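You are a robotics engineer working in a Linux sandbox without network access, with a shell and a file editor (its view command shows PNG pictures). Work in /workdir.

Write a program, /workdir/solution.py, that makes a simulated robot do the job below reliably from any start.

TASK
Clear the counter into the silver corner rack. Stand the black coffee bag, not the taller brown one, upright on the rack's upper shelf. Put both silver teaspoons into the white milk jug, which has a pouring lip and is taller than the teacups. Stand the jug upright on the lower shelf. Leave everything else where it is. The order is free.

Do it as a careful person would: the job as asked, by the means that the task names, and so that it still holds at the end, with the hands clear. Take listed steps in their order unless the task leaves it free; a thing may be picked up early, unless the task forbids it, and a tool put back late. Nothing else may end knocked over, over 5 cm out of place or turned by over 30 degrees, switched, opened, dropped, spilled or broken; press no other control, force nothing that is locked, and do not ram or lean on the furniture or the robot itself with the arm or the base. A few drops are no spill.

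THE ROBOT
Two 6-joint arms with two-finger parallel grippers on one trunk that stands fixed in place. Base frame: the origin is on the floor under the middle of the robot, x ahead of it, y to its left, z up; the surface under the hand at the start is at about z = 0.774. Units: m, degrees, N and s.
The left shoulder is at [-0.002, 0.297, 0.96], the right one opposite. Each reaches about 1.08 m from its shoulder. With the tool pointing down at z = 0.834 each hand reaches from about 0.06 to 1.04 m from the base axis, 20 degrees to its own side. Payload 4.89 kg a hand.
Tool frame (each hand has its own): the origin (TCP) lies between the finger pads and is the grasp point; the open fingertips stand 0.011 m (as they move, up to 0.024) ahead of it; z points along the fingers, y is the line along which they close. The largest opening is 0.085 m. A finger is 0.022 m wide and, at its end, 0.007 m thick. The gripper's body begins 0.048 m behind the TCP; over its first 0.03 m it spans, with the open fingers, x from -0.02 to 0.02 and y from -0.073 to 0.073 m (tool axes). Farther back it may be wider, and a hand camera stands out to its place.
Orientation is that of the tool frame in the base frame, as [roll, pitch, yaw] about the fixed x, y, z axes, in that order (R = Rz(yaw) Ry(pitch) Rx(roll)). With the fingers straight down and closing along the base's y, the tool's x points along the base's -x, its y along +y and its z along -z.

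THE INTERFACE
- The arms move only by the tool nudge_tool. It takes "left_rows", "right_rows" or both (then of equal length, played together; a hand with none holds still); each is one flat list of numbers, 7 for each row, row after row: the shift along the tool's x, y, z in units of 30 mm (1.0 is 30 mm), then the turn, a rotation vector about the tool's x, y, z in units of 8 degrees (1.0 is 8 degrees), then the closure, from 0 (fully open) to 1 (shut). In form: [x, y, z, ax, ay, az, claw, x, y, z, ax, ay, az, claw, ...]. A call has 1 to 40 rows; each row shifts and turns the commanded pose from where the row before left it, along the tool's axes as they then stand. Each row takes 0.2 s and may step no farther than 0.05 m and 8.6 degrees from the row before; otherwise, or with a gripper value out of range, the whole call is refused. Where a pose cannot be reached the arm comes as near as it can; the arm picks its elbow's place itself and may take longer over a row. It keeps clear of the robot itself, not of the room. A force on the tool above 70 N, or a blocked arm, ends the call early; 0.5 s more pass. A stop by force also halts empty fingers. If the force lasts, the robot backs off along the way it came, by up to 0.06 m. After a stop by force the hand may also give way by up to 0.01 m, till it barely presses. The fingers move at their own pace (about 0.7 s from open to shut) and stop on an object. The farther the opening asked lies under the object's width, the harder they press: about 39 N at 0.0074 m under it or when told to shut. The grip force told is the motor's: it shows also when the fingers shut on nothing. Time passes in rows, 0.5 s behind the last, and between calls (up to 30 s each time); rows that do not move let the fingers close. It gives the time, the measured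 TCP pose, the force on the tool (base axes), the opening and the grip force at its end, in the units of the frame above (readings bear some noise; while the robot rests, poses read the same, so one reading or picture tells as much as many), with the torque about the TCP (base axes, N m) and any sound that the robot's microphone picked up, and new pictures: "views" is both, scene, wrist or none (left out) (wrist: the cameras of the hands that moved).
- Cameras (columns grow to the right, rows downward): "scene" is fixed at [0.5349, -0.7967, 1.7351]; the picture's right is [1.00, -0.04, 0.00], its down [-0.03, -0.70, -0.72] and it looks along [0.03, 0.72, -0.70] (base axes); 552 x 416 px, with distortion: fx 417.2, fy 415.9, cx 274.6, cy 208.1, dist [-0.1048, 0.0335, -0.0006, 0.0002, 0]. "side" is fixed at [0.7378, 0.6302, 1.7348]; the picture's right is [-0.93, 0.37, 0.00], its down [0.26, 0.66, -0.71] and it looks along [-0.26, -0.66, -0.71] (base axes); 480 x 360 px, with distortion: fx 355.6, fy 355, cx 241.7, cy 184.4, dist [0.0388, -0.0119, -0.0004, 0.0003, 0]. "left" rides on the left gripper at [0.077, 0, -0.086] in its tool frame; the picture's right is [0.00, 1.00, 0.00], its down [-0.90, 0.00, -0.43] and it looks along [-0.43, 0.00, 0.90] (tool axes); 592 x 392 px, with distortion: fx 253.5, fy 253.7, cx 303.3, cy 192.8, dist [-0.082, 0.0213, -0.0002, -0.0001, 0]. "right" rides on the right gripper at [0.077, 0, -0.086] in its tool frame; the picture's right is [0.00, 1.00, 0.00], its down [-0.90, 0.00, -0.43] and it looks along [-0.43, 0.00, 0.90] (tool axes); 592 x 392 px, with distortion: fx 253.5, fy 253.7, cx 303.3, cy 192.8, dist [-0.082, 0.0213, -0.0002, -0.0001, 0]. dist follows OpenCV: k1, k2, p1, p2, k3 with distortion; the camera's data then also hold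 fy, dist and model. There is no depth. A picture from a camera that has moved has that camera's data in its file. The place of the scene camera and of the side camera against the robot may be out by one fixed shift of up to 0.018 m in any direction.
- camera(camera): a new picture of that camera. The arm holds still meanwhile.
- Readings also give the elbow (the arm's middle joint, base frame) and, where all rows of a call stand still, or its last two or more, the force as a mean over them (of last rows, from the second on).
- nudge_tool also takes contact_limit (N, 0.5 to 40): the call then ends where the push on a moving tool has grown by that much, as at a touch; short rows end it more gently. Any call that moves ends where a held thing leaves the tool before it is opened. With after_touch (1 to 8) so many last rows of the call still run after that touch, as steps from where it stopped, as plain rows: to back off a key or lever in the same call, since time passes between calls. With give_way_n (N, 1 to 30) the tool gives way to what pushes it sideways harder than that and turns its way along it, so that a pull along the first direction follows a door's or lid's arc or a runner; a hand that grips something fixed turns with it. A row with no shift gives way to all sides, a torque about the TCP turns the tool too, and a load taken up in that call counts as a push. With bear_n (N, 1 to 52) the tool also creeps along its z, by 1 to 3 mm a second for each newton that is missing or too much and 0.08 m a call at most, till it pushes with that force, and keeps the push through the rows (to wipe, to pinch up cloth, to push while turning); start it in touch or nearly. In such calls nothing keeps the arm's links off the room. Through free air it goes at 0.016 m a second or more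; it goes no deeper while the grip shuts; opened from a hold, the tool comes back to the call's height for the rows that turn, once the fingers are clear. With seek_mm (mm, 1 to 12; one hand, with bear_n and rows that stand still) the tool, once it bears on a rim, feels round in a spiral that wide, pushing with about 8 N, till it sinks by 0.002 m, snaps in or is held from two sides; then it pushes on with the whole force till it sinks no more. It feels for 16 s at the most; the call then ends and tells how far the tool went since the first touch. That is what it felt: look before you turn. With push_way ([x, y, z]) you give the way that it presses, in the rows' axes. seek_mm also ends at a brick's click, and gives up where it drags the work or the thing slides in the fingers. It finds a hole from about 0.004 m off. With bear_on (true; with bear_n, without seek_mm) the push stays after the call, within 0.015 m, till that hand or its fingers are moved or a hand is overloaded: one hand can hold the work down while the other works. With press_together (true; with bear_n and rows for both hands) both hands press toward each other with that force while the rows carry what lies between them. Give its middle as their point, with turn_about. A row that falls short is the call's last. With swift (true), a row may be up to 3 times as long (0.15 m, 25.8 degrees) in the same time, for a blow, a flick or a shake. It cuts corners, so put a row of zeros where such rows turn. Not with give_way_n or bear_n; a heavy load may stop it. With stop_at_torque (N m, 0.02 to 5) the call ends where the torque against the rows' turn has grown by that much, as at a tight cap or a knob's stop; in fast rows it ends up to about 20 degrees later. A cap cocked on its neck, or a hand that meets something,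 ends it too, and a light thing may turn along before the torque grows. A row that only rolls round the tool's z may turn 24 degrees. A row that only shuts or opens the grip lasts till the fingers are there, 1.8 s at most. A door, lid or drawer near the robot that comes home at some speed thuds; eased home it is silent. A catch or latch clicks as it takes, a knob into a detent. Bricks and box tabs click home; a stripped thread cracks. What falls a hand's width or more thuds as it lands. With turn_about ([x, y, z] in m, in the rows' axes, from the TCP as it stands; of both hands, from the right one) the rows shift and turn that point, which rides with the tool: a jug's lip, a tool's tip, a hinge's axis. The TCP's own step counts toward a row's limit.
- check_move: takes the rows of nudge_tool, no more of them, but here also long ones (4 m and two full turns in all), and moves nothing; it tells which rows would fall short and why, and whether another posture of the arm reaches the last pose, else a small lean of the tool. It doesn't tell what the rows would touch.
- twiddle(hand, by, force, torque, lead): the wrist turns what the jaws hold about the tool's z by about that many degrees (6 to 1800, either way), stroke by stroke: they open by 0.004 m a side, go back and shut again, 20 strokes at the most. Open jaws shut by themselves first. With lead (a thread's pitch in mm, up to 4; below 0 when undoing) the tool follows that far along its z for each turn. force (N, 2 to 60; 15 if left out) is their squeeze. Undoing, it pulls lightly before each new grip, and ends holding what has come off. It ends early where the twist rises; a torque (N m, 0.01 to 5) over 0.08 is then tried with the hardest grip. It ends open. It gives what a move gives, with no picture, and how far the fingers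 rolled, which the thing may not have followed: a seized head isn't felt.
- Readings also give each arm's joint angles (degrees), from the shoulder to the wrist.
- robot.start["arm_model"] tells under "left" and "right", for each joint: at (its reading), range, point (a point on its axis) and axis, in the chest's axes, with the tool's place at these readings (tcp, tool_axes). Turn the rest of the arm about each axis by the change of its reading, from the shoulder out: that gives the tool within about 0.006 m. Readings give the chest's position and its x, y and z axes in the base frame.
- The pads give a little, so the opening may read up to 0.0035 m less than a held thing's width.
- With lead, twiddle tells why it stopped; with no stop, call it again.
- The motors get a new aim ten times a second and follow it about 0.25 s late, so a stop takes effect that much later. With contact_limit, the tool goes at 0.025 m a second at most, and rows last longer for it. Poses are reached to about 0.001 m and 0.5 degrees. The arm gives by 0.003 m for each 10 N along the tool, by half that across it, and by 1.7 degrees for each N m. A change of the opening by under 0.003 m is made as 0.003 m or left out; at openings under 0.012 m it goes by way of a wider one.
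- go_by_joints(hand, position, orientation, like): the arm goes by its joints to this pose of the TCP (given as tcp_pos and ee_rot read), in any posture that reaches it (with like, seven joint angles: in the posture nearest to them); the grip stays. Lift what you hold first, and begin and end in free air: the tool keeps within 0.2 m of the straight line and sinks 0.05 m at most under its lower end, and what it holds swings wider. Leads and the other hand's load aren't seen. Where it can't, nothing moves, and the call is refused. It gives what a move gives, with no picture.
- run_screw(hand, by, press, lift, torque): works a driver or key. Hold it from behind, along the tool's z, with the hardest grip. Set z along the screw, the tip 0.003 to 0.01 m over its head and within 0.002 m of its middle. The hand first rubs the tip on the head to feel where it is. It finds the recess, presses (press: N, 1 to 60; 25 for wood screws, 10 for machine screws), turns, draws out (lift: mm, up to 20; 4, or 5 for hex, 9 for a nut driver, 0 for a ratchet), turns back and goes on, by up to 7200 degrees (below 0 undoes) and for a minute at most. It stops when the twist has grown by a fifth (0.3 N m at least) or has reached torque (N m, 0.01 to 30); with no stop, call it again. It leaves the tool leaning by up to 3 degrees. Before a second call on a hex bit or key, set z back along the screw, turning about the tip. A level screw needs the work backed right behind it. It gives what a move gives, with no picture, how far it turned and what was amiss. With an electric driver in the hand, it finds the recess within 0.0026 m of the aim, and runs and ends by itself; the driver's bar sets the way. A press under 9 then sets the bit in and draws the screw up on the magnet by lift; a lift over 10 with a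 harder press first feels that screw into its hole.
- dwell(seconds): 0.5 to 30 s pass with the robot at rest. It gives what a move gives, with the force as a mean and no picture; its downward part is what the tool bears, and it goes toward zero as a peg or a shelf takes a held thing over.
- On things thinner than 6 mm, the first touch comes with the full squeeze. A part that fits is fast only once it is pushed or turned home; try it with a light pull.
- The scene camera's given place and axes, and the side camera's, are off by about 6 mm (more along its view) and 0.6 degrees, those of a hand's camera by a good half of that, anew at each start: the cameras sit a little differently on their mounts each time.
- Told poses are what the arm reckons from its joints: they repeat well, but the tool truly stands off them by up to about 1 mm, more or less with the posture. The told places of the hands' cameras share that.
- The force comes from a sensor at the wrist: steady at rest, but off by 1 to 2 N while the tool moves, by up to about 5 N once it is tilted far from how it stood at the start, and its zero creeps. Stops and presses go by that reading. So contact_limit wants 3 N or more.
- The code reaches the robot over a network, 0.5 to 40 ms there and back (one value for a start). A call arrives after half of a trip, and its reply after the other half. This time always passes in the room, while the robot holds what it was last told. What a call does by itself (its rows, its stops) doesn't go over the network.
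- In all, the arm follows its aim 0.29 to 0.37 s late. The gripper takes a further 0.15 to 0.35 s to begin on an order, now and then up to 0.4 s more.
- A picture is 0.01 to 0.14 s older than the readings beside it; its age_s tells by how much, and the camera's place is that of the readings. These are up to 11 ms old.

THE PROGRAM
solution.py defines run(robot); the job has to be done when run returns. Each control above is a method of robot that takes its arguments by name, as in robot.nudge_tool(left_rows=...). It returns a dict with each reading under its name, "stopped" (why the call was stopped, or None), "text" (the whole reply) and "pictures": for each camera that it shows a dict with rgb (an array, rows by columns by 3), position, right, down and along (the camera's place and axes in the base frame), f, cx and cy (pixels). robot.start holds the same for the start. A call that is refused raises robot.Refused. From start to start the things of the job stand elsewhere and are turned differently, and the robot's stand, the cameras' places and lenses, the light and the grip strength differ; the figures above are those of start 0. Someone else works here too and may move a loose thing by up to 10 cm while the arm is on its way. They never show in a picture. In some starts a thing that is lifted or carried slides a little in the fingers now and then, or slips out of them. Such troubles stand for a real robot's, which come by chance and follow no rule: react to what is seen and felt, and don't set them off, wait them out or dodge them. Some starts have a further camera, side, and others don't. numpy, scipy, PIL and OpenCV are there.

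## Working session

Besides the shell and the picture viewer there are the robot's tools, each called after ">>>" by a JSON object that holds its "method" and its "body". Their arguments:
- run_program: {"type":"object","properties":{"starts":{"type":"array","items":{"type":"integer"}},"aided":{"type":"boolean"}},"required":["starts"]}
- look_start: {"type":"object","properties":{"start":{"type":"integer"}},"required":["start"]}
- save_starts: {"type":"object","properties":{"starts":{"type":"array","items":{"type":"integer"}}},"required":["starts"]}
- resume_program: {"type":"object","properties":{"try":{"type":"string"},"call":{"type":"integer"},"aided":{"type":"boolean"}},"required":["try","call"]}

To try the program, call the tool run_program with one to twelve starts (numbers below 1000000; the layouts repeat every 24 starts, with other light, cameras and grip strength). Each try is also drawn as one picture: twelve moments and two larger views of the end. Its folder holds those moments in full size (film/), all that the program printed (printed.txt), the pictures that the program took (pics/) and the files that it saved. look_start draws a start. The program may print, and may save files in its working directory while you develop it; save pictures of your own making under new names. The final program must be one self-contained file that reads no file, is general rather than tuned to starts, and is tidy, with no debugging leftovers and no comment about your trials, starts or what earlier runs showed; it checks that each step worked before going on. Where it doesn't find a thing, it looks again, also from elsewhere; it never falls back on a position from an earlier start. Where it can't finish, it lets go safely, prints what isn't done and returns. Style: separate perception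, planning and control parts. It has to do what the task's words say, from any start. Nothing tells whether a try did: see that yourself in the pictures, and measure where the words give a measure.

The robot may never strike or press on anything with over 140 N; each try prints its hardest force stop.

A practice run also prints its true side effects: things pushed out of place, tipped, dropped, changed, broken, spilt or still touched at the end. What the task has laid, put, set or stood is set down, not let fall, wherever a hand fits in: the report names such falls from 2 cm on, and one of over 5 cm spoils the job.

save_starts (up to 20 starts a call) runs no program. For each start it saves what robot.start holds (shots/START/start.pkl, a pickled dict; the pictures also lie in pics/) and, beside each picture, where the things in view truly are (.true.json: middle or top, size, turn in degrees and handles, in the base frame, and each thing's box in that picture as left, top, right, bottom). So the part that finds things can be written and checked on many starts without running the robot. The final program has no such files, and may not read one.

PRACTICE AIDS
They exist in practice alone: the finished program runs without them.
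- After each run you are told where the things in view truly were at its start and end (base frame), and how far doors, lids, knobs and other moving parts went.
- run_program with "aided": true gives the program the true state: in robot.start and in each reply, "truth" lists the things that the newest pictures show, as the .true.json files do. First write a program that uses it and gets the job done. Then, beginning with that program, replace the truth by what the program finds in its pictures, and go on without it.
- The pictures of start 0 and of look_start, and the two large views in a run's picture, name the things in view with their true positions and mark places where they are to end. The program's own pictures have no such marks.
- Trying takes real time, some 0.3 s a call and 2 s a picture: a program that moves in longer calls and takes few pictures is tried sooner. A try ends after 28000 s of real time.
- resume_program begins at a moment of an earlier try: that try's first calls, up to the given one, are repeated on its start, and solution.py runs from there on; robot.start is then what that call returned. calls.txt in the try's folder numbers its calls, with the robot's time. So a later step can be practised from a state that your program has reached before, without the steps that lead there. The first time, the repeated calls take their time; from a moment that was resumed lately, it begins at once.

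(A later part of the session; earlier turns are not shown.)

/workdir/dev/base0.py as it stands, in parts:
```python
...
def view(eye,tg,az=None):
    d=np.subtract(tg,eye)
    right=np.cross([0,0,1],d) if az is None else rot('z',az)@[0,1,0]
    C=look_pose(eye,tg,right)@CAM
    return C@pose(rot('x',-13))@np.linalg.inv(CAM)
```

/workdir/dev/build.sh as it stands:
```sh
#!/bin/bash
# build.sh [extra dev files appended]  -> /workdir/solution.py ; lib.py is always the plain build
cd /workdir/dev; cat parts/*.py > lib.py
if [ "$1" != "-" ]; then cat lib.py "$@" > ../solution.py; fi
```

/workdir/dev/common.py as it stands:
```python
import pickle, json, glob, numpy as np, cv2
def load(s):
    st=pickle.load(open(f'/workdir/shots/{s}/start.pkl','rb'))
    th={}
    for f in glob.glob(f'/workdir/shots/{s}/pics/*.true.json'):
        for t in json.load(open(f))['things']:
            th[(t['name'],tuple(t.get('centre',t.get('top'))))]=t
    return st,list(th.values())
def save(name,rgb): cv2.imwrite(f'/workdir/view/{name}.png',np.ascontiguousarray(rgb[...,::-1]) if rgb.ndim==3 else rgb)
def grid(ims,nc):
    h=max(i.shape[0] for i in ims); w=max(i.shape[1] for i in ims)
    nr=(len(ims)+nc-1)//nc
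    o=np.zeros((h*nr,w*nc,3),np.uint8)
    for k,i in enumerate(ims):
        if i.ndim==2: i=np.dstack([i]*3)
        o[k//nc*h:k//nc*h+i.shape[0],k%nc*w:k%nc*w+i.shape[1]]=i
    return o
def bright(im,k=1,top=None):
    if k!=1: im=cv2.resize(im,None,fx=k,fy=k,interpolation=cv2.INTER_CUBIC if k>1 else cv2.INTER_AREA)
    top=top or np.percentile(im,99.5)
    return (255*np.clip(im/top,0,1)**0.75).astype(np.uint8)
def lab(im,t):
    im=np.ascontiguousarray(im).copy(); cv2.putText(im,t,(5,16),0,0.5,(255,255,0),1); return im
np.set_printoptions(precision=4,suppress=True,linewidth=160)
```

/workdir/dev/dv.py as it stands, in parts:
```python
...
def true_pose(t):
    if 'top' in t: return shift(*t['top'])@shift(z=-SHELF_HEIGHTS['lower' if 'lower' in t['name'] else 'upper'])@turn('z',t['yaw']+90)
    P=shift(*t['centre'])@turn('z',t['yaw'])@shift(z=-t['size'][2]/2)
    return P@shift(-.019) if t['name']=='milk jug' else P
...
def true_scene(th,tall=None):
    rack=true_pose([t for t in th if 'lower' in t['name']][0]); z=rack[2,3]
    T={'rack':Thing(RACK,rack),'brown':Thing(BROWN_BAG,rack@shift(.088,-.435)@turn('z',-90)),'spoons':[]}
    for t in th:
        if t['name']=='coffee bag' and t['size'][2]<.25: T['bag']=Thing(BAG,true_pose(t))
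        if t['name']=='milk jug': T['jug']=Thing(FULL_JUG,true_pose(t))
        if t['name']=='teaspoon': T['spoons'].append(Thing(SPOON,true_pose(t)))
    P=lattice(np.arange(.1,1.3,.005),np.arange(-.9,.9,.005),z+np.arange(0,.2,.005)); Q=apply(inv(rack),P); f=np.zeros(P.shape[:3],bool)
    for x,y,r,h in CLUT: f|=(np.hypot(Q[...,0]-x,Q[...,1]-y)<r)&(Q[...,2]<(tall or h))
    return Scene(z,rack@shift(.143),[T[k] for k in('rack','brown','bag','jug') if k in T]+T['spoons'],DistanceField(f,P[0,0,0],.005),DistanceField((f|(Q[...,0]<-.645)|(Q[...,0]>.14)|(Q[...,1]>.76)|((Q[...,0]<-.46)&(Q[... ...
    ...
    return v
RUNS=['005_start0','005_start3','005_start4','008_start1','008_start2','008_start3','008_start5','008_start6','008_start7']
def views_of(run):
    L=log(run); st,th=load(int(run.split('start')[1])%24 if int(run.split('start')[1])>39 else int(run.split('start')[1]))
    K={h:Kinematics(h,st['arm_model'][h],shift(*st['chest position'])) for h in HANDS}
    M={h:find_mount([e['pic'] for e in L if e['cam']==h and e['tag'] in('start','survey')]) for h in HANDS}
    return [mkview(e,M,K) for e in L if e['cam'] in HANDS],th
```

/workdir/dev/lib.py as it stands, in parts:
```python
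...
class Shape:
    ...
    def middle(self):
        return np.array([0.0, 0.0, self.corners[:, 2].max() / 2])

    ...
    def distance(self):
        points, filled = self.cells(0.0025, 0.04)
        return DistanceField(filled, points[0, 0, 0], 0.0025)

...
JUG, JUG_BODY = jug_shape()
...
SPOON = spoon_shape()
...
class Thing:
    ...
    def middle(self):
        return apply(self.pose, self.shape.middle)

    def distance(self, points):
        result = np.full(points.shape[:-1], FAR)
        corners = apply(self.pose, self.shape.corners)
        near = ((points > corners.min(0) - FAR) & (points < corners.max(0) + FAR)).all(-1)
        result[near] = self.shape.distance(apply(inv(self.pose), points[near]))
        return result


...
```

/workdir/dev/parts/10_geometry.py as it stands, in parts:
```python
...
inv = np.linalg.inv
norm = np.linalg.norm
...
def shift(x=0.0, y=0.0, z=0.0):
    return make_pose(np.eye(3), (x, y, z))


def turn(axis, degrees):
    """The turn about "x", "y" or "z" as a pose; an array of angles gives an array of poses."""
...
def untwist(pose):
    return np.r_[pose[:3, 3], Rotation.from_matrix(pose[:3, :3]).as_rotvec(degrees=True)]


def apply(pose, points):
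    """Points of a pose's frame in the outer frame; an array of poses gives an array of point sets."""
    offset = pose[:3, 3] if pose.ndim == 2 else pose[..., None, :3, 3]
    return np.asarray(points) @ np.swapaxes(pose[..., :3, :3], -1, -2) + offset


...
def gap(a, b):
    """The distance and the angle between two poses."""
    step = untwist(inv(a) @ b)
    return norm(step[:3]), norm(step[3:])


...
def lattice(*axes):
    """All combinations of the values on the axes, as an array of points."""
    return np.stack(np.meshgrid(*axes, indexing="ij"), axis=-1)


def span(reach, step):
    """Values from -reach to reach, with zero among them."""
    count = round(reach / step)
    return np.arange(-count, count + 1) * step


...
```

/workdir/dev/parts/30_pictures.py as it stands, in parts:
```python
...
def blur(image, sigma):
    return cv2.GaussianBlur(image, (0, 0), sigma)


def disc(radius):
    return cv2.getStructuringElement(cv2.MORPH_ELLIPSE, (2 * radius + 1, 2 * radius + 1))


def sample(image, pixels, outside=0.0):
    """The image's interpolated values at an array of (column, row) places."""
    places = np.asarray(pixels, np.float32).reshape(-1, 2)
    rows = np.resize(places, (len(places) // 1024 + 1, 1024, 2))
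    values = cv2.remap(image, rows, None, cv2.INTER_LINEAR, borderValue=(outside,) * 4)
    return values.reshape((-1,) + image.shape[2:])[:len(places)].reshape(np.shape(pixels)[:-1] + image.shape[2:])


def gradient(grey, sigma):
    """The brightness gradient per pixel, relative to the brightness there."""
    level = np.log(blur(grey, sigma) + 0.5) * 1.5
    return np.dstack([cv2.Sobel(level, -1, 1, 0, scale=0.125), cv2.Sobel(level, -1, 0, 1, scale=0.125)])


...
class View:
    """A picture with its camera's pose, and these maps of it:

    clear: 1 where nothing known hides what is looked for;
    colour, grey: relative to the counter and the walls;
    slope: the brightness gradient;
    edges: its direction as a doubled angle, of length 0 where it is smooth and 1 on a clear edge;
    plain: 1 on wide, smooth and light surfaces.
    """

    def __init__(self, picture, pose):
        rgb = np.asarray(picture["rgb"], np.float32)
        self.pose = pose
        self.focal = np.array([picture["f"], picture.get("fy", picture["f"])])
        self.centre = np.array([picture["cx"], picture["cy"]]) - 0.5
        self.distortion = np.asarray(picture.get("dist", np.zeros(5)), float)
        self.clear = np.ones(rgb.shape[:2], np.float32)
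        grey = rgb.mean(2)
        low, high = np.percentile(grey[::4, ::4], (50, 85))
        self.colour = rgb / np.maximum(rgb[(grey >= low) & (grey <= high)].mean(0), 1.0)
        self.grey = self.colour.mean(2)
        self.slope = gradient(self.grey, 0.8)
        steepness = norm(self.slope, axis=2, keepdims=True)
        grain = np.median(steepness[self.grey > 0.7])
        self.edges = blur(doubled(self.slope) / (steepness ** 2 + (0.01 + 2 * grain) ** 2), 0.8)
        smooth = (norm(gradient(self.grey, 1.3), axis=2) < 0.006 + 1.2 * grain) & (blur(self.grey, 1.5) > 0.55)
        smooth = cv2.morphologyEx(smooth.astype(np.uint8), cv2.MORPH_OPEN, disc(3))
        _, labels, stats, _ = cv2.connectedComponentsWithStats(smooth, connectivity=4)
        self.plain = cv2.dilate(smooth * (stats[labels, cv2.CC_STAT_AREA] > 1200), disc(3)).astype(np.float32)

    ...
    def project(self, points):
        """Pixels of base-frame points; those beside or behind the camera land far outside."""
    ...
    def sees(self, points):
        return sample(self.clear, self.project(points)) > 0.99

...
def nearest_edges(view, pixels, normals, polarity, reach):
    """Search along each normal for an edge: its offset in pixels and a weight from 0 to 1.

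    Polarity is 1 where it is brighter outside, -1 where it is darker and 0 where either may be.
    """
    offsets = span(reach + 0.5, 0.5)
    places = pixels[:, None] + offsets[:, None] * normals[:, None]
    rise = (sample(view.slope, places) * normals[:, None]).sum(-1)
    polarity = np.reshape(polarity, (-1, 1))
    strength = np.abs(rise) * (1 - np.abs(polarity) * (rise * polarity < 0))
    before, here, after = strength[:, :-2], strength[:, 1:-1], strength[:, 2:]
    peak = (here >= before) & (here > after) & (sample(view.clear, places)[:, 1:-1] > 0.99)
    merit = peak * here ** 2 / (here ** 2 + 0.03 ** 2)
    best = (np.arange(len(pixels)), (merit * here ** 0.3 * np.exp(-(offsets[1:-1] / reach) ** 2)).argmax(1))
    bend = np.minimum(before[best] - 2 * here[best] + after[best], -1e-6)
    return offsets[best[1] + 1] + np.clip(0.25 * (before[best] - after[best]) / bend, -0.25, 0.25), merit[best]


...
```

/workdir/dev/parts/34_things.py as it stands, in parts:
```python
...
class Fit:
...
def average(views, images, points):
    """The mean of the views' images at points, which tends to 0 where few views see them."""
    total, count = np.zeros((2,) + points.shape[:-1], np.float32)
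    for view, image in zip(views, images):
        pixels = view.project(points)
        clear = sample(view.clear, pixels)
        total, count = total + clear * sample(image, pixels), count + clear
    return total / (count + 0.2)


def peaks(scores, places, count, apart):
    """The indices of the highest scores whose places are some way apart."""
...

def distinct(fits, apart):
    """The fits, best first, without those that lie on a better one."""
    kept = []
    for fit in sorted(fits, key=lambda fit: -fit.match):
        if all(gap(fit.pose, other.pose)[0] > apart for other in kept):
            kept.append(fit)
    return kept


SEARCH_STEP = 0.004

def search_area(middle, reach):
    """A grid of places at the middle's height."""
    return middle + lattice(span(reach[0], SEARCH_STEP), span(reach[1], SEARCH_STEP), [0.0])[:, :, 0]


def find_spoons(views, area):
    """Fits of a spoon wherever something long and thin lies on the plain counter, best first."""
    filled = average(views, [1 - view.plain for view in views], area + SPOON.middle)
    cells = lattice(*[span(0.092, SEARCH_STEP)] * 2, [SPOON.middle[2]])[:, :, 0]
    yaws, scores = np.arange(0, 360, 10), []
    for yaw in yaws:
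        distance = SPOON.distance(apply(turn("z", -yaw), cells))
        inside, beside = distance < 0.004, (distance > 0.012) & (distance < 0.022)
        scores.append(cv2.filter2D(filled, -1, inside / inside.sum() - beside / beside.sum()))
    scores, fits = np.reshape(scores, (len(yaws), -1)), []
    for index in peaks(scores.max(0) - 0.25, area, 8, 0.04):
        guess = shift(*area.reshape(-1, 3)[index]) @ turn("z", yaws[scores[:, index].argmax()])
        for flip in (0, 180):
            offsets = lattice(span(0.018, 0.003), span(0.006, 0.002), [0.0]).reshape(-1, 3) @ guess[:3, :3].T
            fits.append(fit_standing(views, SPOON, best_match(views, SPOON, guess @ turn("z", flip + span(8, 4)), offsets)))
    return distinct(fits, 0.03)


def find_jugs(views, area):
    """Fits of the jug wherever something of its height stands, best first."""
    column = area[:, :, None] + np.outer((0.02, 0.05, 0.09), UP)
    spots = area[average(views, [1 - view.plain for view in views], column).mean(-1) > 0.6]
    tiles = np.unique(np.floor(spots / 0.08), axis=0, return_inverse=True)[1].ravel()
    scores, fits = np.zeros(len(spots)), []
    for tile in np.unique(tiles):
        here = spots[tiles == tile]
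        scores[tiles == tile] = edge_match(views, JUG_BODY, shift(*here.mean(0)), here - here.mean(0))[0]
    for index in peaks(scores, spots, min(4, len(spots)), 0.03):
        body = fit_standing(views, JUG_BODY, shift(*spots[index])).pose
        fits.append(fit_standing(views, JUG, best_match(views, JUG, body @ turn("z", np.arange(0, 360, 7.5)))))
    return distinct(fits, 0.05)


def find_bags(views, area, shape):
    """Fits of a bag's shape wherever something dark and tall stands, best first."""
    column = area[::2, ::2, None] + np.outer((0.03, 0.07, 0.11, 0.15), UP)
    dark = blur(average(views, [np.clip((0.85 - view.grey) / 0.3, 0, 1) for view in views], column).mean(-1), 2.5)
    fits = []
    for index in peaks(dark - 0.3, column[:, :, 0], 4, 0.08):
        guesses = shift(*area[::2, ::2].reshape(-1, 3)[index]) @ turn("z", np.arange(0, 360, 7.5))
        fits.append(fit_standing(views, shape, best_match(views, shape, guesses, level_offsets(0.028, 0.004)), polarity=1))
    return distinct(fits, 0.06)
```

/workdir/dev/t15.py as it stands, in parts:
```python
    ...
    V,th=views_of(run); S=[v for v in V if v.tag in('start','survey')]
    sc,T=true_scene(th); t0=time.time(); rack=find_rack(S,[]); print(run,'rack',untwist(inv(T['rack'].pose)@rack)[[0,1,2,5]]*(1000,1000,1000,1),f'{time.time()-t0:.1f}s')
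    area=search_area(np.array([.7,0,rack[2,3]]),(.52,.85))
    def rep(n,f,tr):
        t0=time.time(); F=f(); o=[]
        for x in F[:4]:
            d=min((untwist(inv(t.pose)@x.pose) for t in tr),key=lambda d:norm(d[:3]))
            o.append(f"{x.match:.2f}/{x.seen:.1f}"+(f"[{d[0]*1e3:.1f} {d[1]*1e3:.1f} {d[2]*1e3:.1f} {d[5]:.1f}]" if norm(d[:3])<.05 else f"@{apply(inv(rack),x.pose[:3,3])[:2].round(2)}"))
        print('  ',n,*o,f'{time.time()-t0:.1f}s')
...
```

```bash
cd /workdir/dev; export OMP_NUM_THREADS=1; cat > t16.py <<'E'
from dv import *
import sys,time
rows=[]
for run in ['005_start0','005_start4','008_start1','008_start2','008_start3','008_start5','008_start6','008_start7']:
    V,th=views_of(run); sc,T=true_scene(th)
    for sp in T['spoons']:
        G=apply(sp.pose,lattice(span(.09,.0007),span(.028,.0007),[.008])[:,:,0]).transpose(1,0,2); r=[]
        c=[v for v in V if v.sees(G[::10,::10]).mean()>.7 and (v.tag in('start','survey') or v.tag in('look teaspoon','pre teaspoon') and any(t['name']=='teaspoon' and norm(t['centre']-sp.middle)<.002 for t in v.e['truth']))]
        for v in sorted(c,key=lambda v:norm(v.eye-sp.middle))[:6]:
            im=np.ascontiguousarray((sample(v.colour,v.project(G))*140).clip(0,255).astype(np.uint8))
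            for x,y in [(-.07,0),(.07,0),(.048,.0145),(.048,-.0145),(-.03,.0036),(-.03,-.0036)]: cv2.circle(im,(int((x+.09)/.0007),int((y+.028)/.0007)),1,(255,0,0),-1)
            r.append(lab(im,f'{norm(v.eye-sp.middle):.2f}'))
        rows+= (r+[r[0]*0]*6)[:6]
save('a',grid(rows,6))
E
python3 t16.py
```

```text
(no output)
```

View /workdir/view/a.png

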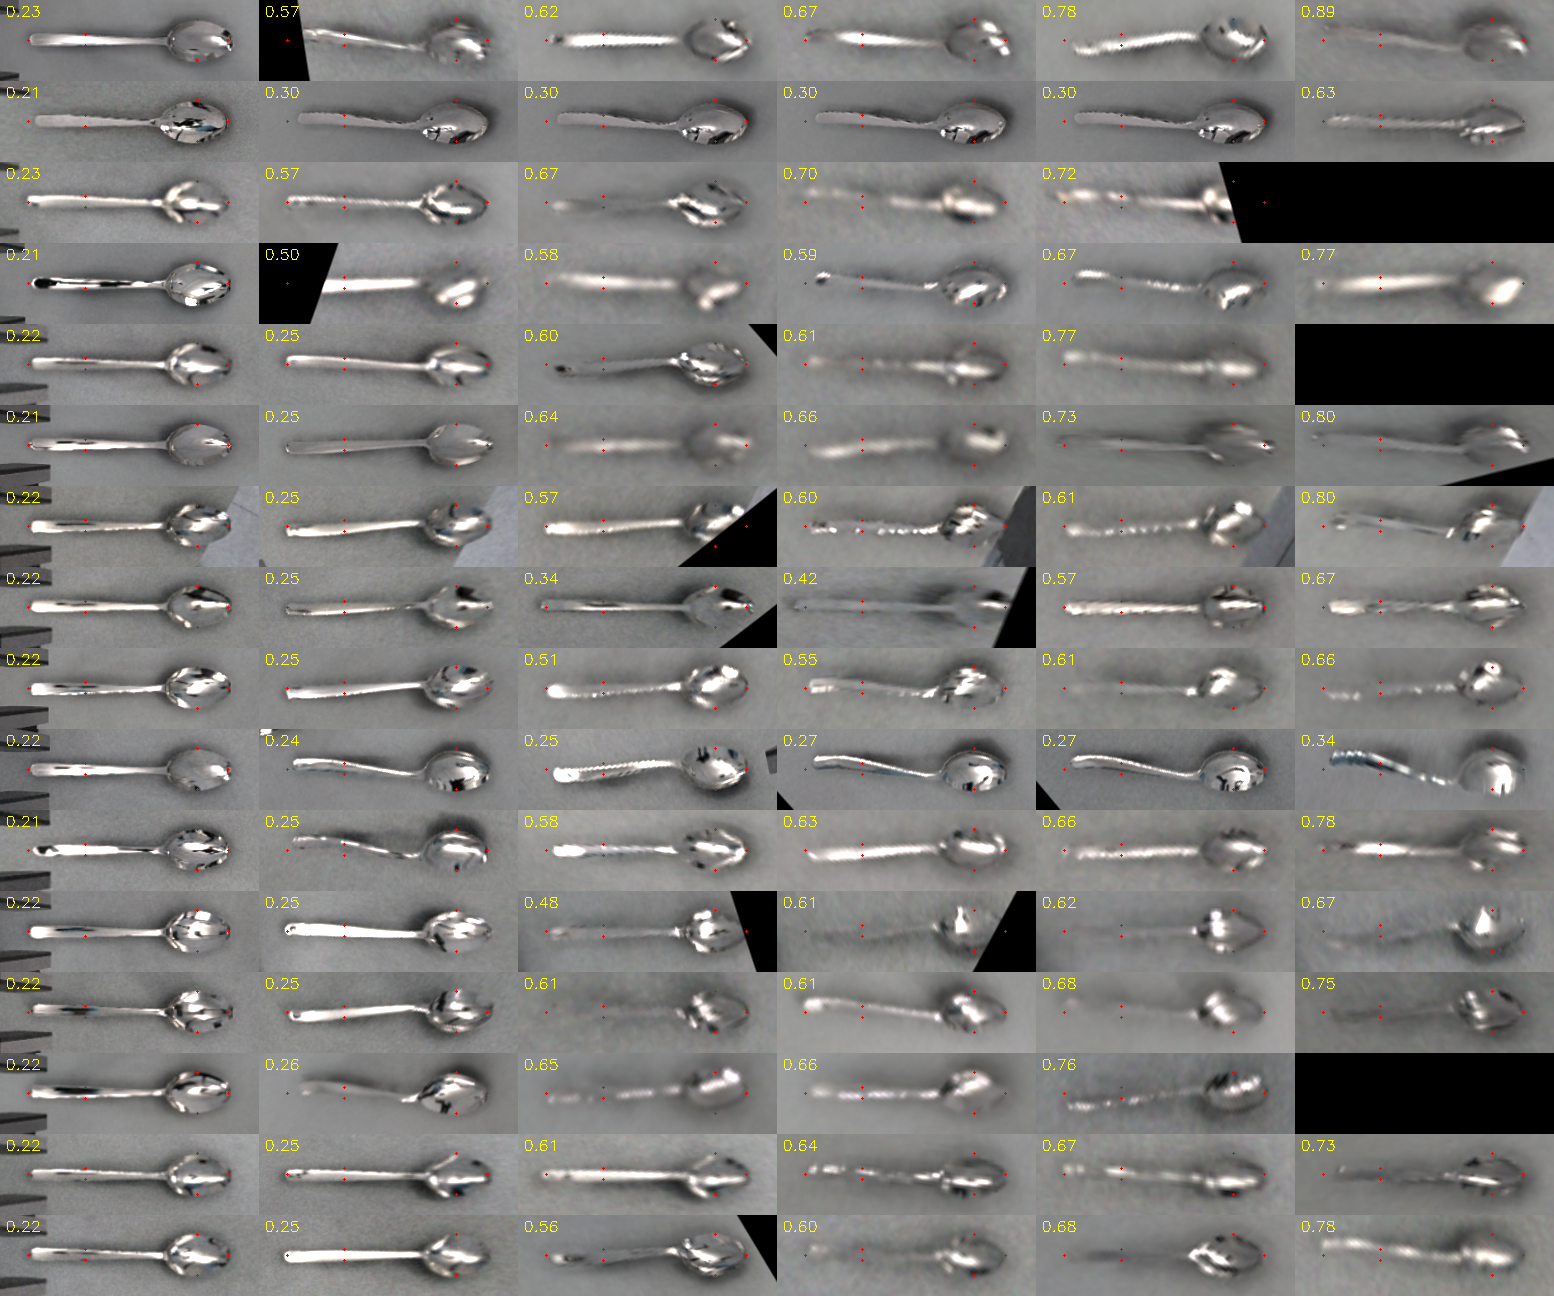

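```bash
cd /workdir/dev; export OMP_NUM_THREADS=1; python3 - <<'E'
p='parts/34_things.py'; s=open(p).read()
a=s.index('def find_spoons'); b=s.index('def find_jugs')
s=s[:a]+'''def spoon_look(points):
    """How a lying spoon looks at points of its frame: light, in a soft shadow."""
    step = 0.001
    cells = lattice(span(0.1, step), span(0.04, step), np.arange(0.0, 0.015, 0.002))
    metal = (SPOON.distance(cells).min(-1) <= 0).astype(np.float32)
    return sample(blur(metal, 1.5) - 1.1 * blur(metal, 6.0), (points[..., 1::-1] + (0.04, 0.1)) / step)


def spoon_patch():
    """Points on and closely round a lying spoon, each at the height of the metal next to it."""
    cells = lattice(span(0.09, 0.003), span(0.03, 0.0015), np.arange(0.0, 0.015, 0.001))
    points = cells[SPOON.distance(cells).min(-1) < 0.014][:, 0]
    points[:, 2] = np.interp(points[:, 0], (-0.07, 0.005, 0.02, 0.035), (0.002, 0.012, 0.013, 0.007))
    return points


SPOON_PATCH = spoon_patch()
SPOON_LOOK = spoon_look(SPOON_PATCH)


def spoon_match(views, poses):
    """The correlation of the views with a lying spoon's look, for an array of poses."""
    seen = average(views, [view.detail for view in views], apply(poses, SPOON_PATCH))
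    look = (SPOON_LOOK - SPOON_LOOK.mean()) / SPOON_LOOK.std()
    return seen @ look / len(look) / np.sqrt(seen.var(-1) + 0.1 ** 2)


def fit_spoon(views, pose):
    views = [view for view in views if view.sees(apply(pose, SPOON.skin)).any()]
    for step in (0.003, 0.0012, 0.0005):
        moves = lattice(span(4 * step, 2 * step), span(2 * step, step), span(2000 * step, 1000 * step)).reshape(-1, 3)
        poses = np.array([pose @ shift(x, y) @ turn("z", yaw) for x, y, yaw in moves])
        matches = spoon_match(views, poses)
        pose = poses[matches.argmax()]
    return Fit(pose, matches.max(), sum(view.sees(apply(pose, SPOON.skin)).mean() for view in views))


def find_spoons(views, area):
    """Fits of a spoon wherever the counter looks most like one, best first."""
    seen = average(views, [view.detail for view in views], area + SPOON.middle)
    yaws = np.arange(0, 360, 6)
    cells = apply(turn("z", -yaws)[:, None], lattice(*[span(0.084, SEARCH_STEP)] * 2, [SPOON.middle[2]])[:, :, 0])
    scores = []
    for look, near in zip(spoon_look(cells), SPOON.distance(cells) < 0.014):
        look = (look - look[near].mean()) / look[near].std() * near / near.sum()
        scores.append(cv2.filter2D(seen, -1, look) / np.sqrt(cv2.filter2D(seen ** 2, -1, near / near.sum()) + 0.1 ** 2))
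    scores = np.reshape(scores, (len(yaws), -1))
    guesses = [shift(*area.reshape(-1, 3)[index]) @ turn("z", yaws[scores[:, index].argmax()])
               for index in peaks(scores.max(0) - 0.25, area, 6, 0.04)]
    return distinct([fit_spoon(views, guess) for guess in guesses], 0.03)


'''+s[b:]
s=s.replace('SEARCH_STEP = 0.004','SEARCH_STEP = 0.003')
open(p,'w').write(s)
p='parts/30_pictures.py'; s=open(p).read()
s=s.replace('''        self.slope = gradient(self.grey, 0.8)
''','''        around = cv2.medianBlur(np.clip(self.grey * 150, 1, 255).astype(np.uint8), 61).astype(np.float32) / 150
        self.detail = np.tanh((blur(self.grey, 0.6) - around) / (0.1 + 0.1 * around))
        self.slope = gradient(self.grey, 0.8)
''').replace('''    slope: the brightness gradient;''','''    detail: from -1 where it is darker than its surroundings to 1 where it is lighter;
    slope: the brightness gradient;''')
open(p,'w').write(s)
E
./build.sh -; cat > t17.py <<'E'
from dv import *
import sys,time
for run in (sys.argv[1:] or RUNS):
    V,th=views_of(run); S=[v for v in V if v.tag in('start','survey')]
    sc,T=true_scene(th); rack=T['rack'].pose
    area=search_area(np.array([.7,0,rack[2,3]]),(.52,.85))
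    def rep(n,f,tr,k=4):
        t0=time.time(); F=f(); o=[]
        for x in F[:k]:
            d=min((untwist(inv(t)@x.pose) for t in tr),key=lambda d:norm(d[:3]))
            o.append(f"{x.match:.2f}/{x.seen:.1f}"+(f"[{d[0]*1e3:.1f} {d[1]*1e3:.1f} {d[5]:.1f}]" if norm(d[:3])<.05 else f"@{apply(inv(rack),x.pose[:3,3])[:2].round(2)}"))
        print('  ',n,*o,f'{time.time()-t0:.1f}s')
    rep(run,lambda:find_spoons(S,area),[t.pose for t in T['spoons']])
    for v in [v for v in V if v.tag in('pre teaspoon',)][:3]:
        tr=[true_pose(t) for t in v.e['truth'] if t['name']=='teaspoon']
        c=apply(v.e['arms'][v.e['cam']][0],(0,0,.1)); c[2]=rack[2,3]
        if tr: rep('      '+v.tag,lambda:find_spoons([v],search_area(c,(.2,.2))),tr,2)
E
python3 t17.py
```

```text
   005_start0 0.43/3.1@[-0.58  0.36] 0.33/4.2@[-0.57  0.1 ] 0.33/5.7@[ 0.  -0.5] 0.32/2.0@[-0.64 -0.61] 1.8s
         pre teaspoon 0.50/1.0@[-0.55  0.11] 0.49/1.0[0.9 0.8 0.7] 0.3s
         pre teaspoon 0.49/1.0@[-0.55  0.11] 0.48/1.0[-2.3 -0.9 -0.2] 0.3s
         pre teaspoon 0.52/1.0[-48.5 0.8 178.5] 0.51/1.0[-2.2 0.3 -0.5] 0.3s
   005_start3 0.44/6.0[19.3 0.1 -0.7] 0.38/4.6@[-0.57  0.13] 0.37/2.0@[-0.59 -0.54] 0.34/2.0@[-0.66 -0.61] 1.8s
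         pre teaspoon 0.51/0.9[-45.6 1.0 178.5] 0.50/1.0[0.2 -0.0 -1.0] 0.3s
         pre teaspoon 0.50/1.0[-0.1 0.3 -0.3] 0.48/1.0@[-0.55  0.14] 0.3s
         pre teaspoon 0.49/0.9@[-0.51  0.07] 0.49/1.0[-0.8 -0.7 -0.2] 0.3s
   005_start4 0.39/4.0[-22.2 -1.7 -176.6] 0.39/5.0[-10.9 0.6 -174.8] 0.35/6.0[26.9 3.3 3.5] 0.35/3.2[43.6 1.3 0.3] 1.8s
         pre teaspoon 0.49/1.0[-46.2 -1.2 -179.5] 0.48/1.0[-1.9 -0.4 1.0] 0.3s
         pre teaspoon 0.47/1.0@[-0.33  0.27] 0.39/1.0@[-0.63  0.03] 0.4s
         pre teaspoon 0.47/1.0[0.2 0.4 -1.6] 0.45/0.9[-45.8 2.0 176.7] 0.3s
   008_start1 0.48/3.4@[-0.51 -0.45] 0.42/1.2@[-0.68  0.17] 0.40/1.9@[-0.61 -0.45] 0.37/2.2@[-0.55 -0.45] 1.7s
         pre teaspoon 0.37/0.9[-8.9 0.2 -179.3] 0.36/1.0[34.7 1.0 1.2] 0.3s
         pre teaspoon 0.44/1.0@[-0.68  0.24] 0.44/1.0@[-0.68  0.14] 0.3s
         pre teaspoon 0.42/1.0@[-0.68  0.25] 0.37/1.0@[-0.68  0.16] 0.3s
   008_start2 0.42/4.0[-48.8 1.2 177.9] 0.40/5.9@[-0.43 -0.47] 0.38/3.9[-17.4 1.1 177.2] 0.37/3.2[38.3 -2.1 -2.8] 1.8s
         pre teaspoon 0.36/0.8[-46.7 0.6 178.8] 0.36/0.9@[-0.64  0.09] 0.3s
         pre teaspoon 0.41/0.8[-46.5 0.1 179.5] 0.38/1.0[39.2 -0.9 -1.0] 0.3s
   008_start3 0.46/5.9[-3.4 0.1 0.3] 0.38/4.6@[-0.57  0.13] 0.37/2.0@[-0.59 -0.54] 0.34/2.0@[-0.66 -0.61] 1.8s
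         pre teaspoon 0.39/0.3@[-0.28  0.12] 0.38/0.7[-47.0 1.1 178.5] 0.4s
         pre teaspoon 0.45/0.8[-47.4 1.2 179.7] 0.43/1.0[0.9 0.3 -0.8] 0.4s
         pre teaspoon 0.40/0.5@[-0.63 -0.15] 0.39/1.0[-3.9 -0.7 2.3] 0.4s
   008_start5 0.49/5.8[-2.4 0.1 -1.7] 0.45/4.3@[-0.56 -0.09] 0.36/2.7@[-0.44 -0.6 ] 0.35/2.0@[-0.56 -0.59] 1.8s
         pre teaspoon 0.39/1.0@[-0.64  0.05] 0.36/0.2@[-0.68 -0.09] 0.3s
         pre teaspoon 0.40/1.0@[-0.64  0.01] 0.33/0.3@[-0.66 -0.06] 0.4s
         pre teaspoon 0.41/0.4@[-0.32  0.33] 0.40/1.0[-6.6 0.6 -1.0] 0.3s
   008_start6 0.42/3.0@[-0.65  0.41] 0.38/3.0@[-0.66  0.27] 0.36/7.0@[0.02 0.16] 0.32/2.6@[-0.65  0.46] 1.8s
         pre teaspoon 0.42/0.6@[-0.63 -0.22] 0.39/0.8@[-0.64  0.07] 0.3s
         pre teaspoon 0.64/1.0@[-0.63  0.28] 0.49/1.0@[-0.62  0.33] 0.3s
   008_start7 0.46/4.3@[-0.44 -0.47] 0.45/3.4@[-0.43 -0.59] 0.39/2.0@[-0.43 -0.7 ] 0.38/2.2@[-0.43 -0.65] 1.7s
         pre teaspoon 0.62/1.0@[-0.63 -0.17] 0.60/1.0@[-0.63 -0.21] 0.4s
         pre teaspoon 0.42/0.9@[-0.64  0.23] 0.39/1.0@[-0.64  0.18] 0.4s
```

```bash
cd /workdir/dev; export OMP_NUM_THREADS=1; cat > t18.py <<'E'
from dv import *
G0=lattice(span(.095,.0005),span(.035,.0005),[.008])[:,:,0].transpose(1,0,2).copy()
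G0[...,2]=np.interp(G0[...,0],(-0.07, 0.005, 0.02, 0.035), (0.002, 0.012, 0.013, 0.007))
far=[];near=[];E=[];En=[]
for run in ['005_start0','005_start4','008_start1','008_start2','008_start3','008_start5','008_start6','008_start7']:
    V,th=views_of(run); sc,T=true_scene(th); S=[v for v in V if v.tag in('start','survey')]
    for sp in T['spoons']:
        G=apply(sp.pose,G0); far.append(average(S,[v.detail for v in S],G)); E.append(average(S,[norm(v.slope,axis=2).clip(0,.1) for v in S],G))
        c=[v for v in V if v.tag=='pre teaspoon' and norm(v.eye-sp.middle)<.24 and any(t['name']=='teaspoon' and norm(t['centre']-sp.middle)<.002 for t in v.e['truth'])][:1]
        if c: near.append(average(c,[v.detail for v in c],G)); En.append(average(c,[norm(v.slope,axis=2).clip(0,.1) for v in c],G))
f=lambda a:(128+127*a).clip(0,255).astype(np.uint8)
save('a',grid([f(spoon_look(G0)),f(np.mean(far,0)),f(np.mean(near,0)),f(np.mean(E,0)*20-1)]+[f(a) for a in far[:12]]+[f(a) for a in near[:7]]+[f(np.mean(En,0)*20-1)],4))
E
python3 t18.py
```

```text
(no output)
```

View /workdir/view/a.png

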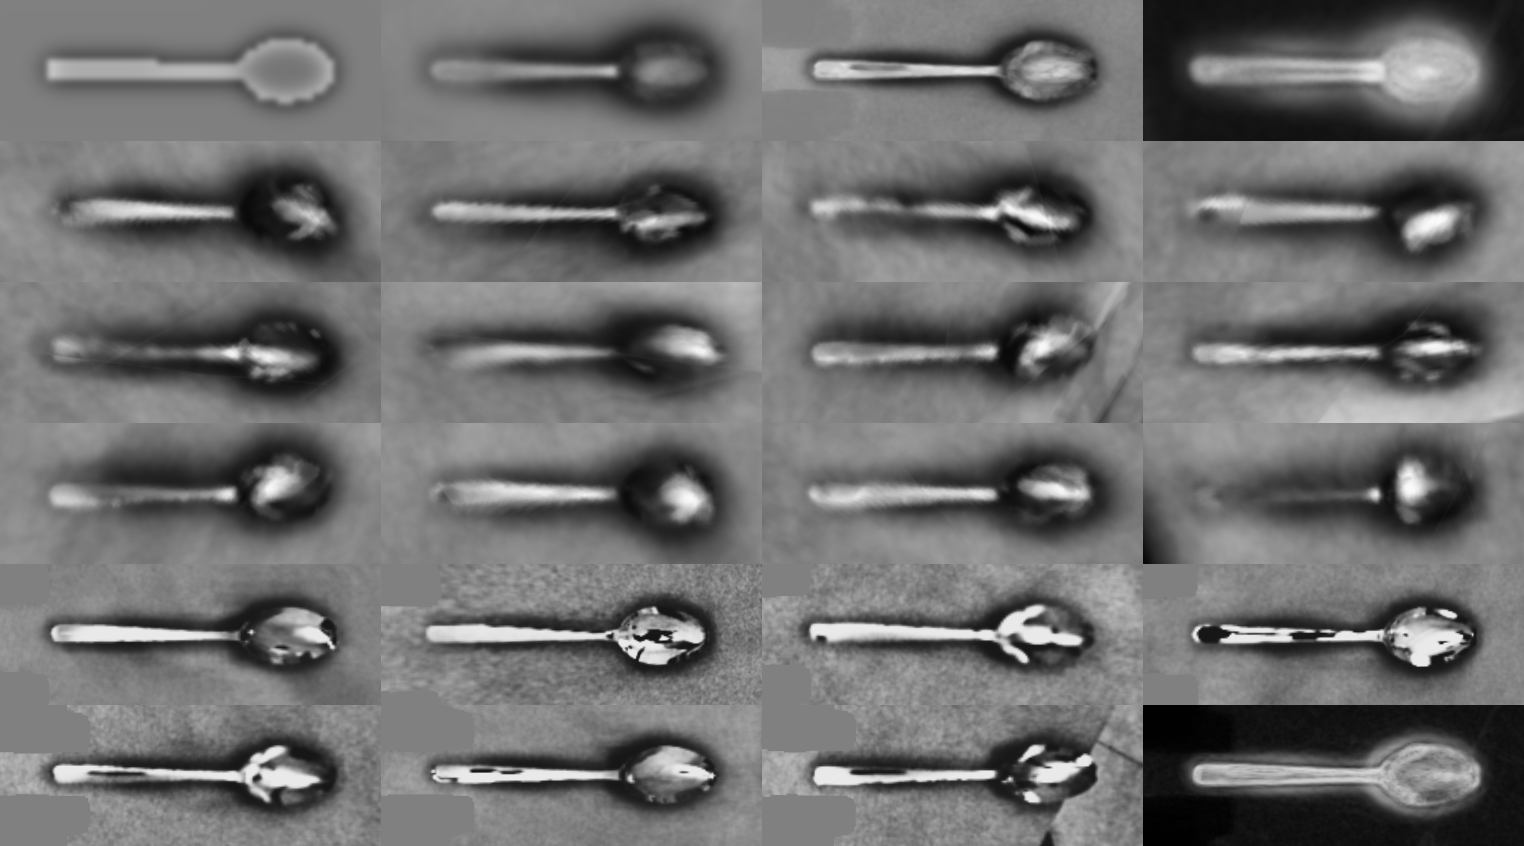

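```bash
cd /workdir/dev; export OMP_NUM_THREADS=1; cat >> t18.py <<'E'
def model(p,G):
    x,y=G[...,0],G[...,1]
    stem=np.hypot(y,x-np.clip(x,-.066,.022))
    bowl=np.hypot((x-.048)/.0255,y/.018)
    w=np.interp(x,(-.05,.02),(p[0],p[1]))
    return p[2]*np.exp(-(stem/w)**2)-np.interp(x,(-.07,-.03),(p[7],p[3]))*np.exp(-(stem/p[4])**2)-p[5]*np.exp(-((bowl-p[8])/p[6])**2)
M=(np.mean(far,0)+np.mean(near,0))/2
r=least_squares(lambda p:(model(p,G0)+p[9]-M).ravel(),[.004,.003,1,.5,.01,.5,.4,.3,1,0],x_scale='jac'); print(r.x)
cc=lambda a,b:np.corrcoef(a.ravel(),b.ravel())[0,1]
print(np.round([cc(model(r.x,G0),a) for a in far],2),np.round([cc(model(r.x,G0),a) for a in near],2))
def m2(p,G):
    x,y=G[...,0],G[...,1]
    stem=np.hypot(y,x-np.clip(x,-.066,.022)); bowl=np.hypot((x-.048)/.0255,y/.018)
    return np.maximum(np.exp(-(stem/p[0])**2),np.exp(-(bowl/p[1])**4))
M2=(np.mean(E,0)+np.mean(En,0))/2
r2=least_squares(lambda p:(p[2]*m2(p,G0)+p[3]-M2).ravel(),[.007,1,.07,0],x_scale='jac'); print(r2.x)
print(np.round([cc(m2(r2.x,G0),a) for a in E],2),np.round([cc(m2(r2.x,G0),a) for a in En],2))
E
python3 t18.py
```

```text
[0.0036 0.0036 1.0614 0.7305 0.0117 0.4989 0.4013 0.2835 0.9609 0.0356]
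[0.79 0.77 0.63 0.72 0.7  0.76 0.71 0.76 0.69 0.75 0.83 0.57 0.52 0.66 0.73 0.64] [0.77 0.6  0.53 0.52 0.6  0.77 0.61 0.71 0.61 0.76 0.65 0.58 0.53 0.62 0.68 0.62]
[0.0089 1.237  0.0611 0.0076]
[0.92 0.91 0.88 0.92 0.85 0.86 0.87 0.92 0.88 0.91 0.95 0.72 0.83 0.87 0.91 0.89] [0.84 0.78 0.84 0.88 0.88 0.82 0.83 0.85 0.86 0.82 0.85 0.86 0.85 0.88 0.84 0.85]
```

```bash
cd /workdir/dev; export OMP_NUM_THREADS=1; python3 - <<'E'
p='parts/34_things.py'; s=open(p).read()
a=s.index('def spoon_look'); b=s.index('def find_jugs')
s=s[:a]+'''def spoon_look(points):
    """How a lying spoon shows in a view's texture at points of its frame, and which of them are near it.

    The stem is light, a soft shadow runs round stem and bowl, and all of it is busy.
    """
    x, y = points[..., 0], points[..., 1]
    stem = np.hypot(x - np.clip(x, -0.066, 0.022), y)
    bowl = np.hypot((x - 0.048) / 0.0255, y / 0.018)
    shadow = np.interp(x, (-0.07, -0.03), (0.3, 0.7)) * bell(stem / 0.012) + 0.5 * bell((bowl - 0.96) / 0.4)
    busy = np.maximum(bell(stem / 0.009), bell((bowl / 1.24) ** 2))
    return np.stack([bell(stem / 0.0036) - shadow, busy], axis=-1), (stem < 0.022) | (bowl < 1.8)


def spoon_match(views, poses):
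    """The correlation of the views with a lying spoon's look, for an array of poses."""
    points = lattice(span(0.096, 0.003), span(0.034, 0.002), [0.0]).reshape(-1, 3)
    points[:, 2] = np.interp(points[:, 0], (-0.07, 0.005, 0.02, 0.035), (0.002, 0.012, 0.013, 0.007))
    look, near = spoon_look(points)
    look, points = look[near], apply(poses, points[near])
    weights = np.any([view.sees(points) for view in views], axis=0)[..., None] / len(look)

    def centred(values):
        return values - (weights * values).sum(1, keepdims=True) / (weights.sum(1, keepdims=True) + 1e-9)

    look, seen = centred(look), centred(average(views, [view.texture for view in views], points))
    spreads = (weights * look ** 2).sum(1) * ((weights * seen ** 2).sum(1) + TEXTURE_NOISE ** 2)
    return ((weights * look * seen).sum(1) / np.sqrt(spreads + 1e-9)).mean(1) * weights.sum((1, 2)) ** 0.25


def fit_spoon(views, pose):
    views = [view for view in views if view.sees(apply(pose, SPOON.skin)).any()] or views[:1]
    for step in (0.002, 0.001, 0.0004):
        moves = lattice(span(4 * step, 2 * step), span(step, step), span(1200 * step, 1200 * step)).reshape(-1, 3)
        poses = np.array([pose @ shift(x, y) @ turn("z", yaw) for x, y, yaw in moves])
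        matches = spoon_match(views, poses)
        pose = poses[matches.argmax()]
    return Fit(pose, matches.max(), sum(view.sees(apply(pose, SPOON.skin)).mean() for view in views))


def find_spoons(views, area):
    """Fits of a spoon wherever the counter looks most like one, best first."""
    seen = average(views, [view.texture for view in views], area + SPOON.middle)
    yaws = np.arange(0, 360, 8)
    looks, nears = spoon_look(apply(turn("z", -yaws)[:, None], search_area(np.zeros(3), (0.096, 0.096))))
    scores = np.zeros((len(yaws), area.size // 3), np.float32)
    for i, channel in itertools.product(range(len(yaws)), range(2)):
        image, look, near = seen[..., channel], looks[i, ..., channel], nears[i]
        mean = near / near.sum()
        variance = cv2.filter2D(image ** 2, -1, mean) - cv2.filter2D(image, -1, mean) ** 2
        product = cv2.filter2D(image, -1, (look - look[near].mean()) / look[near].std() * mean)
        scores[i] += (product / np.sqrt(variance + TEXTURE_NOISE ** 2)).ravel() / 2
    guesses = [shift(*area.reshape(-1, 3)[index]) @ turn("z", yaws[scores[:, index].argmax()])
               for index in peaks(scores.max(0) - 0.25, area, 6, 0.05)]
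    return distinct([fit_spoon(views, guess) for guess in guesses], SPOON)


'''+s[b:]
s=s.replace('''    total, count = np.zeros((2,) + points.shape[:-1], np.float32)
    for view, image in zip(views, images):
        pixels = view.project(points)
        clear = sample(view.clear, pixels)
''','''    total = count = 0
    for view, image in zip(views, images):
        pixels = view.project(points)
        clear = sample(view.clear, pixels).reshape(points.shape[:-1] + (1,) * (image.ndim - 2))
''')
s=s.replace('''def distinct(fits, apart):''','''def overlap(shape, pose, other):
    """Whether two poses of a shape cannot be those of two things."""
    return (shape.distance(apply(inv(pose) @ other, shape.skin)) < 0.005).mean() > 0.3


def distinct(fits, shape):''').replace("if all(gap(fit.pose, other.pose)[0] > apart for other in kept):","if not any(overlap(shape, other.pose, fit.pose) for other in kept):")
s=s.replace('distinct(fits, 0.05)','distinct(fits, JUG)').replace('distinct(fits, 0.06)','distinct(fits, shape)')
s=s.replace('SEARCH_STEP = 0.003\n','SEARCH_STEP = 0.003\nTEXTURE_NOISE = 0.07\n')
open(p,'w').write(s)
p='parts/30_pictures.py'; s=open(p).read()
s=s.replace('''        around = cv2.medianBlur(np.clip(self.grey * 150, 1, 255).astype(np.uint8), 61).astype(np.float32) / 150
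        self.detail = np.tanh((blur(self.grey, 0.6) - around) / (0.1 + 0.1 * around))
''','').replace('''        smooth = (norm(gradient''','''        around = cv2.medianBlur(np.clip(self.grey * 150, 1, 255).astype(np.uint8), 61).astype(np.float32) / 150
        self.texture = np.dstack([np.tanh((blur(self.grey, 0.6) - around) / (0.1 + 0.1 * around)), np.minimum(steepness / 0.1, 1)])
        smooth = (norm(gradient''').replace('''    detail: from -1 where it is darker than its surroundings to 1 where it is lighter;
''','').replace('''    plain: 1 on''','''    texture: how much lighter it is than its surroundings (-1 to 1), and how busy (0 to 1);
    plain: 1 on''').replace('''def disc(radius):''','''def bell(x):
    return np.exp(-x * x)


def disc(radius):''').replace("np.exp(-(offsets[1:-1] / reach) ** 2)","bell(offsets[1:-1] / reach)")
open(p,'w').write(s)
E
./build.sh -; python3 t17.py
```

```text
   005_start0 0.82/5.7[5.6 0.3 0.8] 0.82/3.8[-0.8 1.5 1.5] 0.46/8.1@[-0.05 -0.28] 2.7s
         pre teaspoon 0.76/1.0[1.2 -0.1 0.1] 0.68/1.0[1.2 -0.5 1.5] 0.6s
         pre teaspoon 0.76/1.0[1.6 -1.1 -0.9] 0.68/1.0[-0.0 0.2 2.0] 0.6s
         pre teaspoon 0.77/1.0[1.2 -0.2 -0.7] 0.69/1.0[0.7 -0.3 1.5] 0.6s
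   005_start3 0.80/6.0[5.6 0.1 1.3] 0.74/6.0[-2.1 -0.3 -3.4] 2.7s
         pre teaspoon 0.74/1.0[-2.5 0.1 -0.9] 0.69/1.0[1.9 -2.8 2.5] 0.6s
         pre teaspoon 0.73/1.0[-0.3 0.4 0.1] 0.5s
         pre teaspoon 0.75/1.0[-0.4 -0.5 0.2] 0.26/1.0@[-0.33 -0.11] 0.6s
   005_start4 0.79/5.8[0.4 0.3 3.1] 0.75/3.8[-6.4 -0.8 2.9] 0.48/5.9@[ 0.03 -0.42] 2.7s
         pre teaspoon 0.73/1.0[-6.6 -0.9 0.9] 0.30/1.0@[-0.36 -0.36] 0.6s
         pre teaspoon 0.68/1.0[-1.4 1.2 0.7] 0.31/1.0@[-0.33  0.31] 0.6s
         pre teaspoon 0.72/1.0[-1.3 0.7 -0.5] 0.32/1.0@[-0.36  0.31] 0.6s
   008_start1 0.75/4.5[2.1 -0.4 -0.5] 0.70/3.9[-2.4 0.2 2.1] 0.47/7.4@[ 0.03 -0.42] 0.46/5.0@[-0.34  0.32] 2.8s
         pre teaspoon 0.70/1.0[-2.1 -0.9 1.1] 0.31/1.0@[-0.34  0.12] 0.6s
         pre teaspoon 0.68/1.0[-6.3 0.6 -1.2] 0.5s
         pre teaspoon 0.67/1.0[-5.4 0.0 1.0] 0.32/0.8@[-0.63  0.09] 0.6s
   008_start2 0.82/3.4[-0.2 -0.7 -2.1] 0.76/5.1[-2.3 -0.2 -2.4] 0.45/7.1@[-0.04 -0.38] 0.43/6.0@[-0.34  0.32] 2.7s
         pre teaspoon 0.68/1.0[-1.5 -0.4 -1.6] 0.40/1.0[-47.3 -1.3 0.1] 0.6s
         pre teaspoon 0.74/1.0[-1.4 -0.7 -0.9] 0.30/0.9@[-0.72  0.2 ] 0.6s
   008_start3 0.80/6.0[5.6 0.1 1.3] 0.74/6.0[-2.9 -0.6 -3.4] 2.7s
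         pre teaspoon 0.71/1.0[-2.7 0.0 -1.4] 0.71/1.0[0.8 -2.8 2.0] 0.6s
         pre teaspoon 0.73/1.0[-2.1 0.2 -1.2] 0.69/1.0[1.4 -2.1 2.5] 0.6s
         pre teaspoon 0.74/1.0[1.2 -1.3 1.5] 0.74/1.0[-2.3 -0.0 -1.7] 0.6s
   008_start5 0.86/5.8[2.6 0.0 -1.1] 0.61/5.9[-3.7 0.4 -1.5] 0.45/8.5@[-0.07 -0.23] 2.7s
         pre teaspoon 0.72/1.0[-1.5 -0.1 -0.9] 0.28/0.9@[-0.63 -0.03] 0.6s
         pre teaspoon 0.65/1.0[-1.3 -0.0 -1.3] 0.27/1.0@[-0.33 -0.11] 0.6s
         pre teaspoon 0.72/1.0[-2.7 0.1 -1.3] 0.33/1.0@[-0.37  0.52] 0.6s
   008_start6 0.75/3.4[-0.2 0.1 -4.4] 0.64/5.2[-4.9 -2.5 0.6] 2.7s
         pre teaspoon 0.65/1.0[-0.7 -0.8 0.6] 0.28/1.0@[-0.63 -0.08] 0.6s
         pre teaspoon 0.71/1.0[-2.1 -0.3 -1.7] 0.44/1.0@[-0.63  0.33] 0.6s
   008_start7 0.80/4.5[-2.1 1.1 2.5] 0.71/5.6[-3.8 -0.5 2.1] 0.50/6.5@[ 0.03 -0.42] 3.0s
         pre teaspoon 0.72/1.0[-1.9 0.4 2.0] 0.43/1.0@[-0.63 -0.25] 0.6s
         pre teaspoon 0.70/1.0[-2.4 -0.8 0.7] 0.32/0.8@[-0.32 -0.1 ] 0.6s
```

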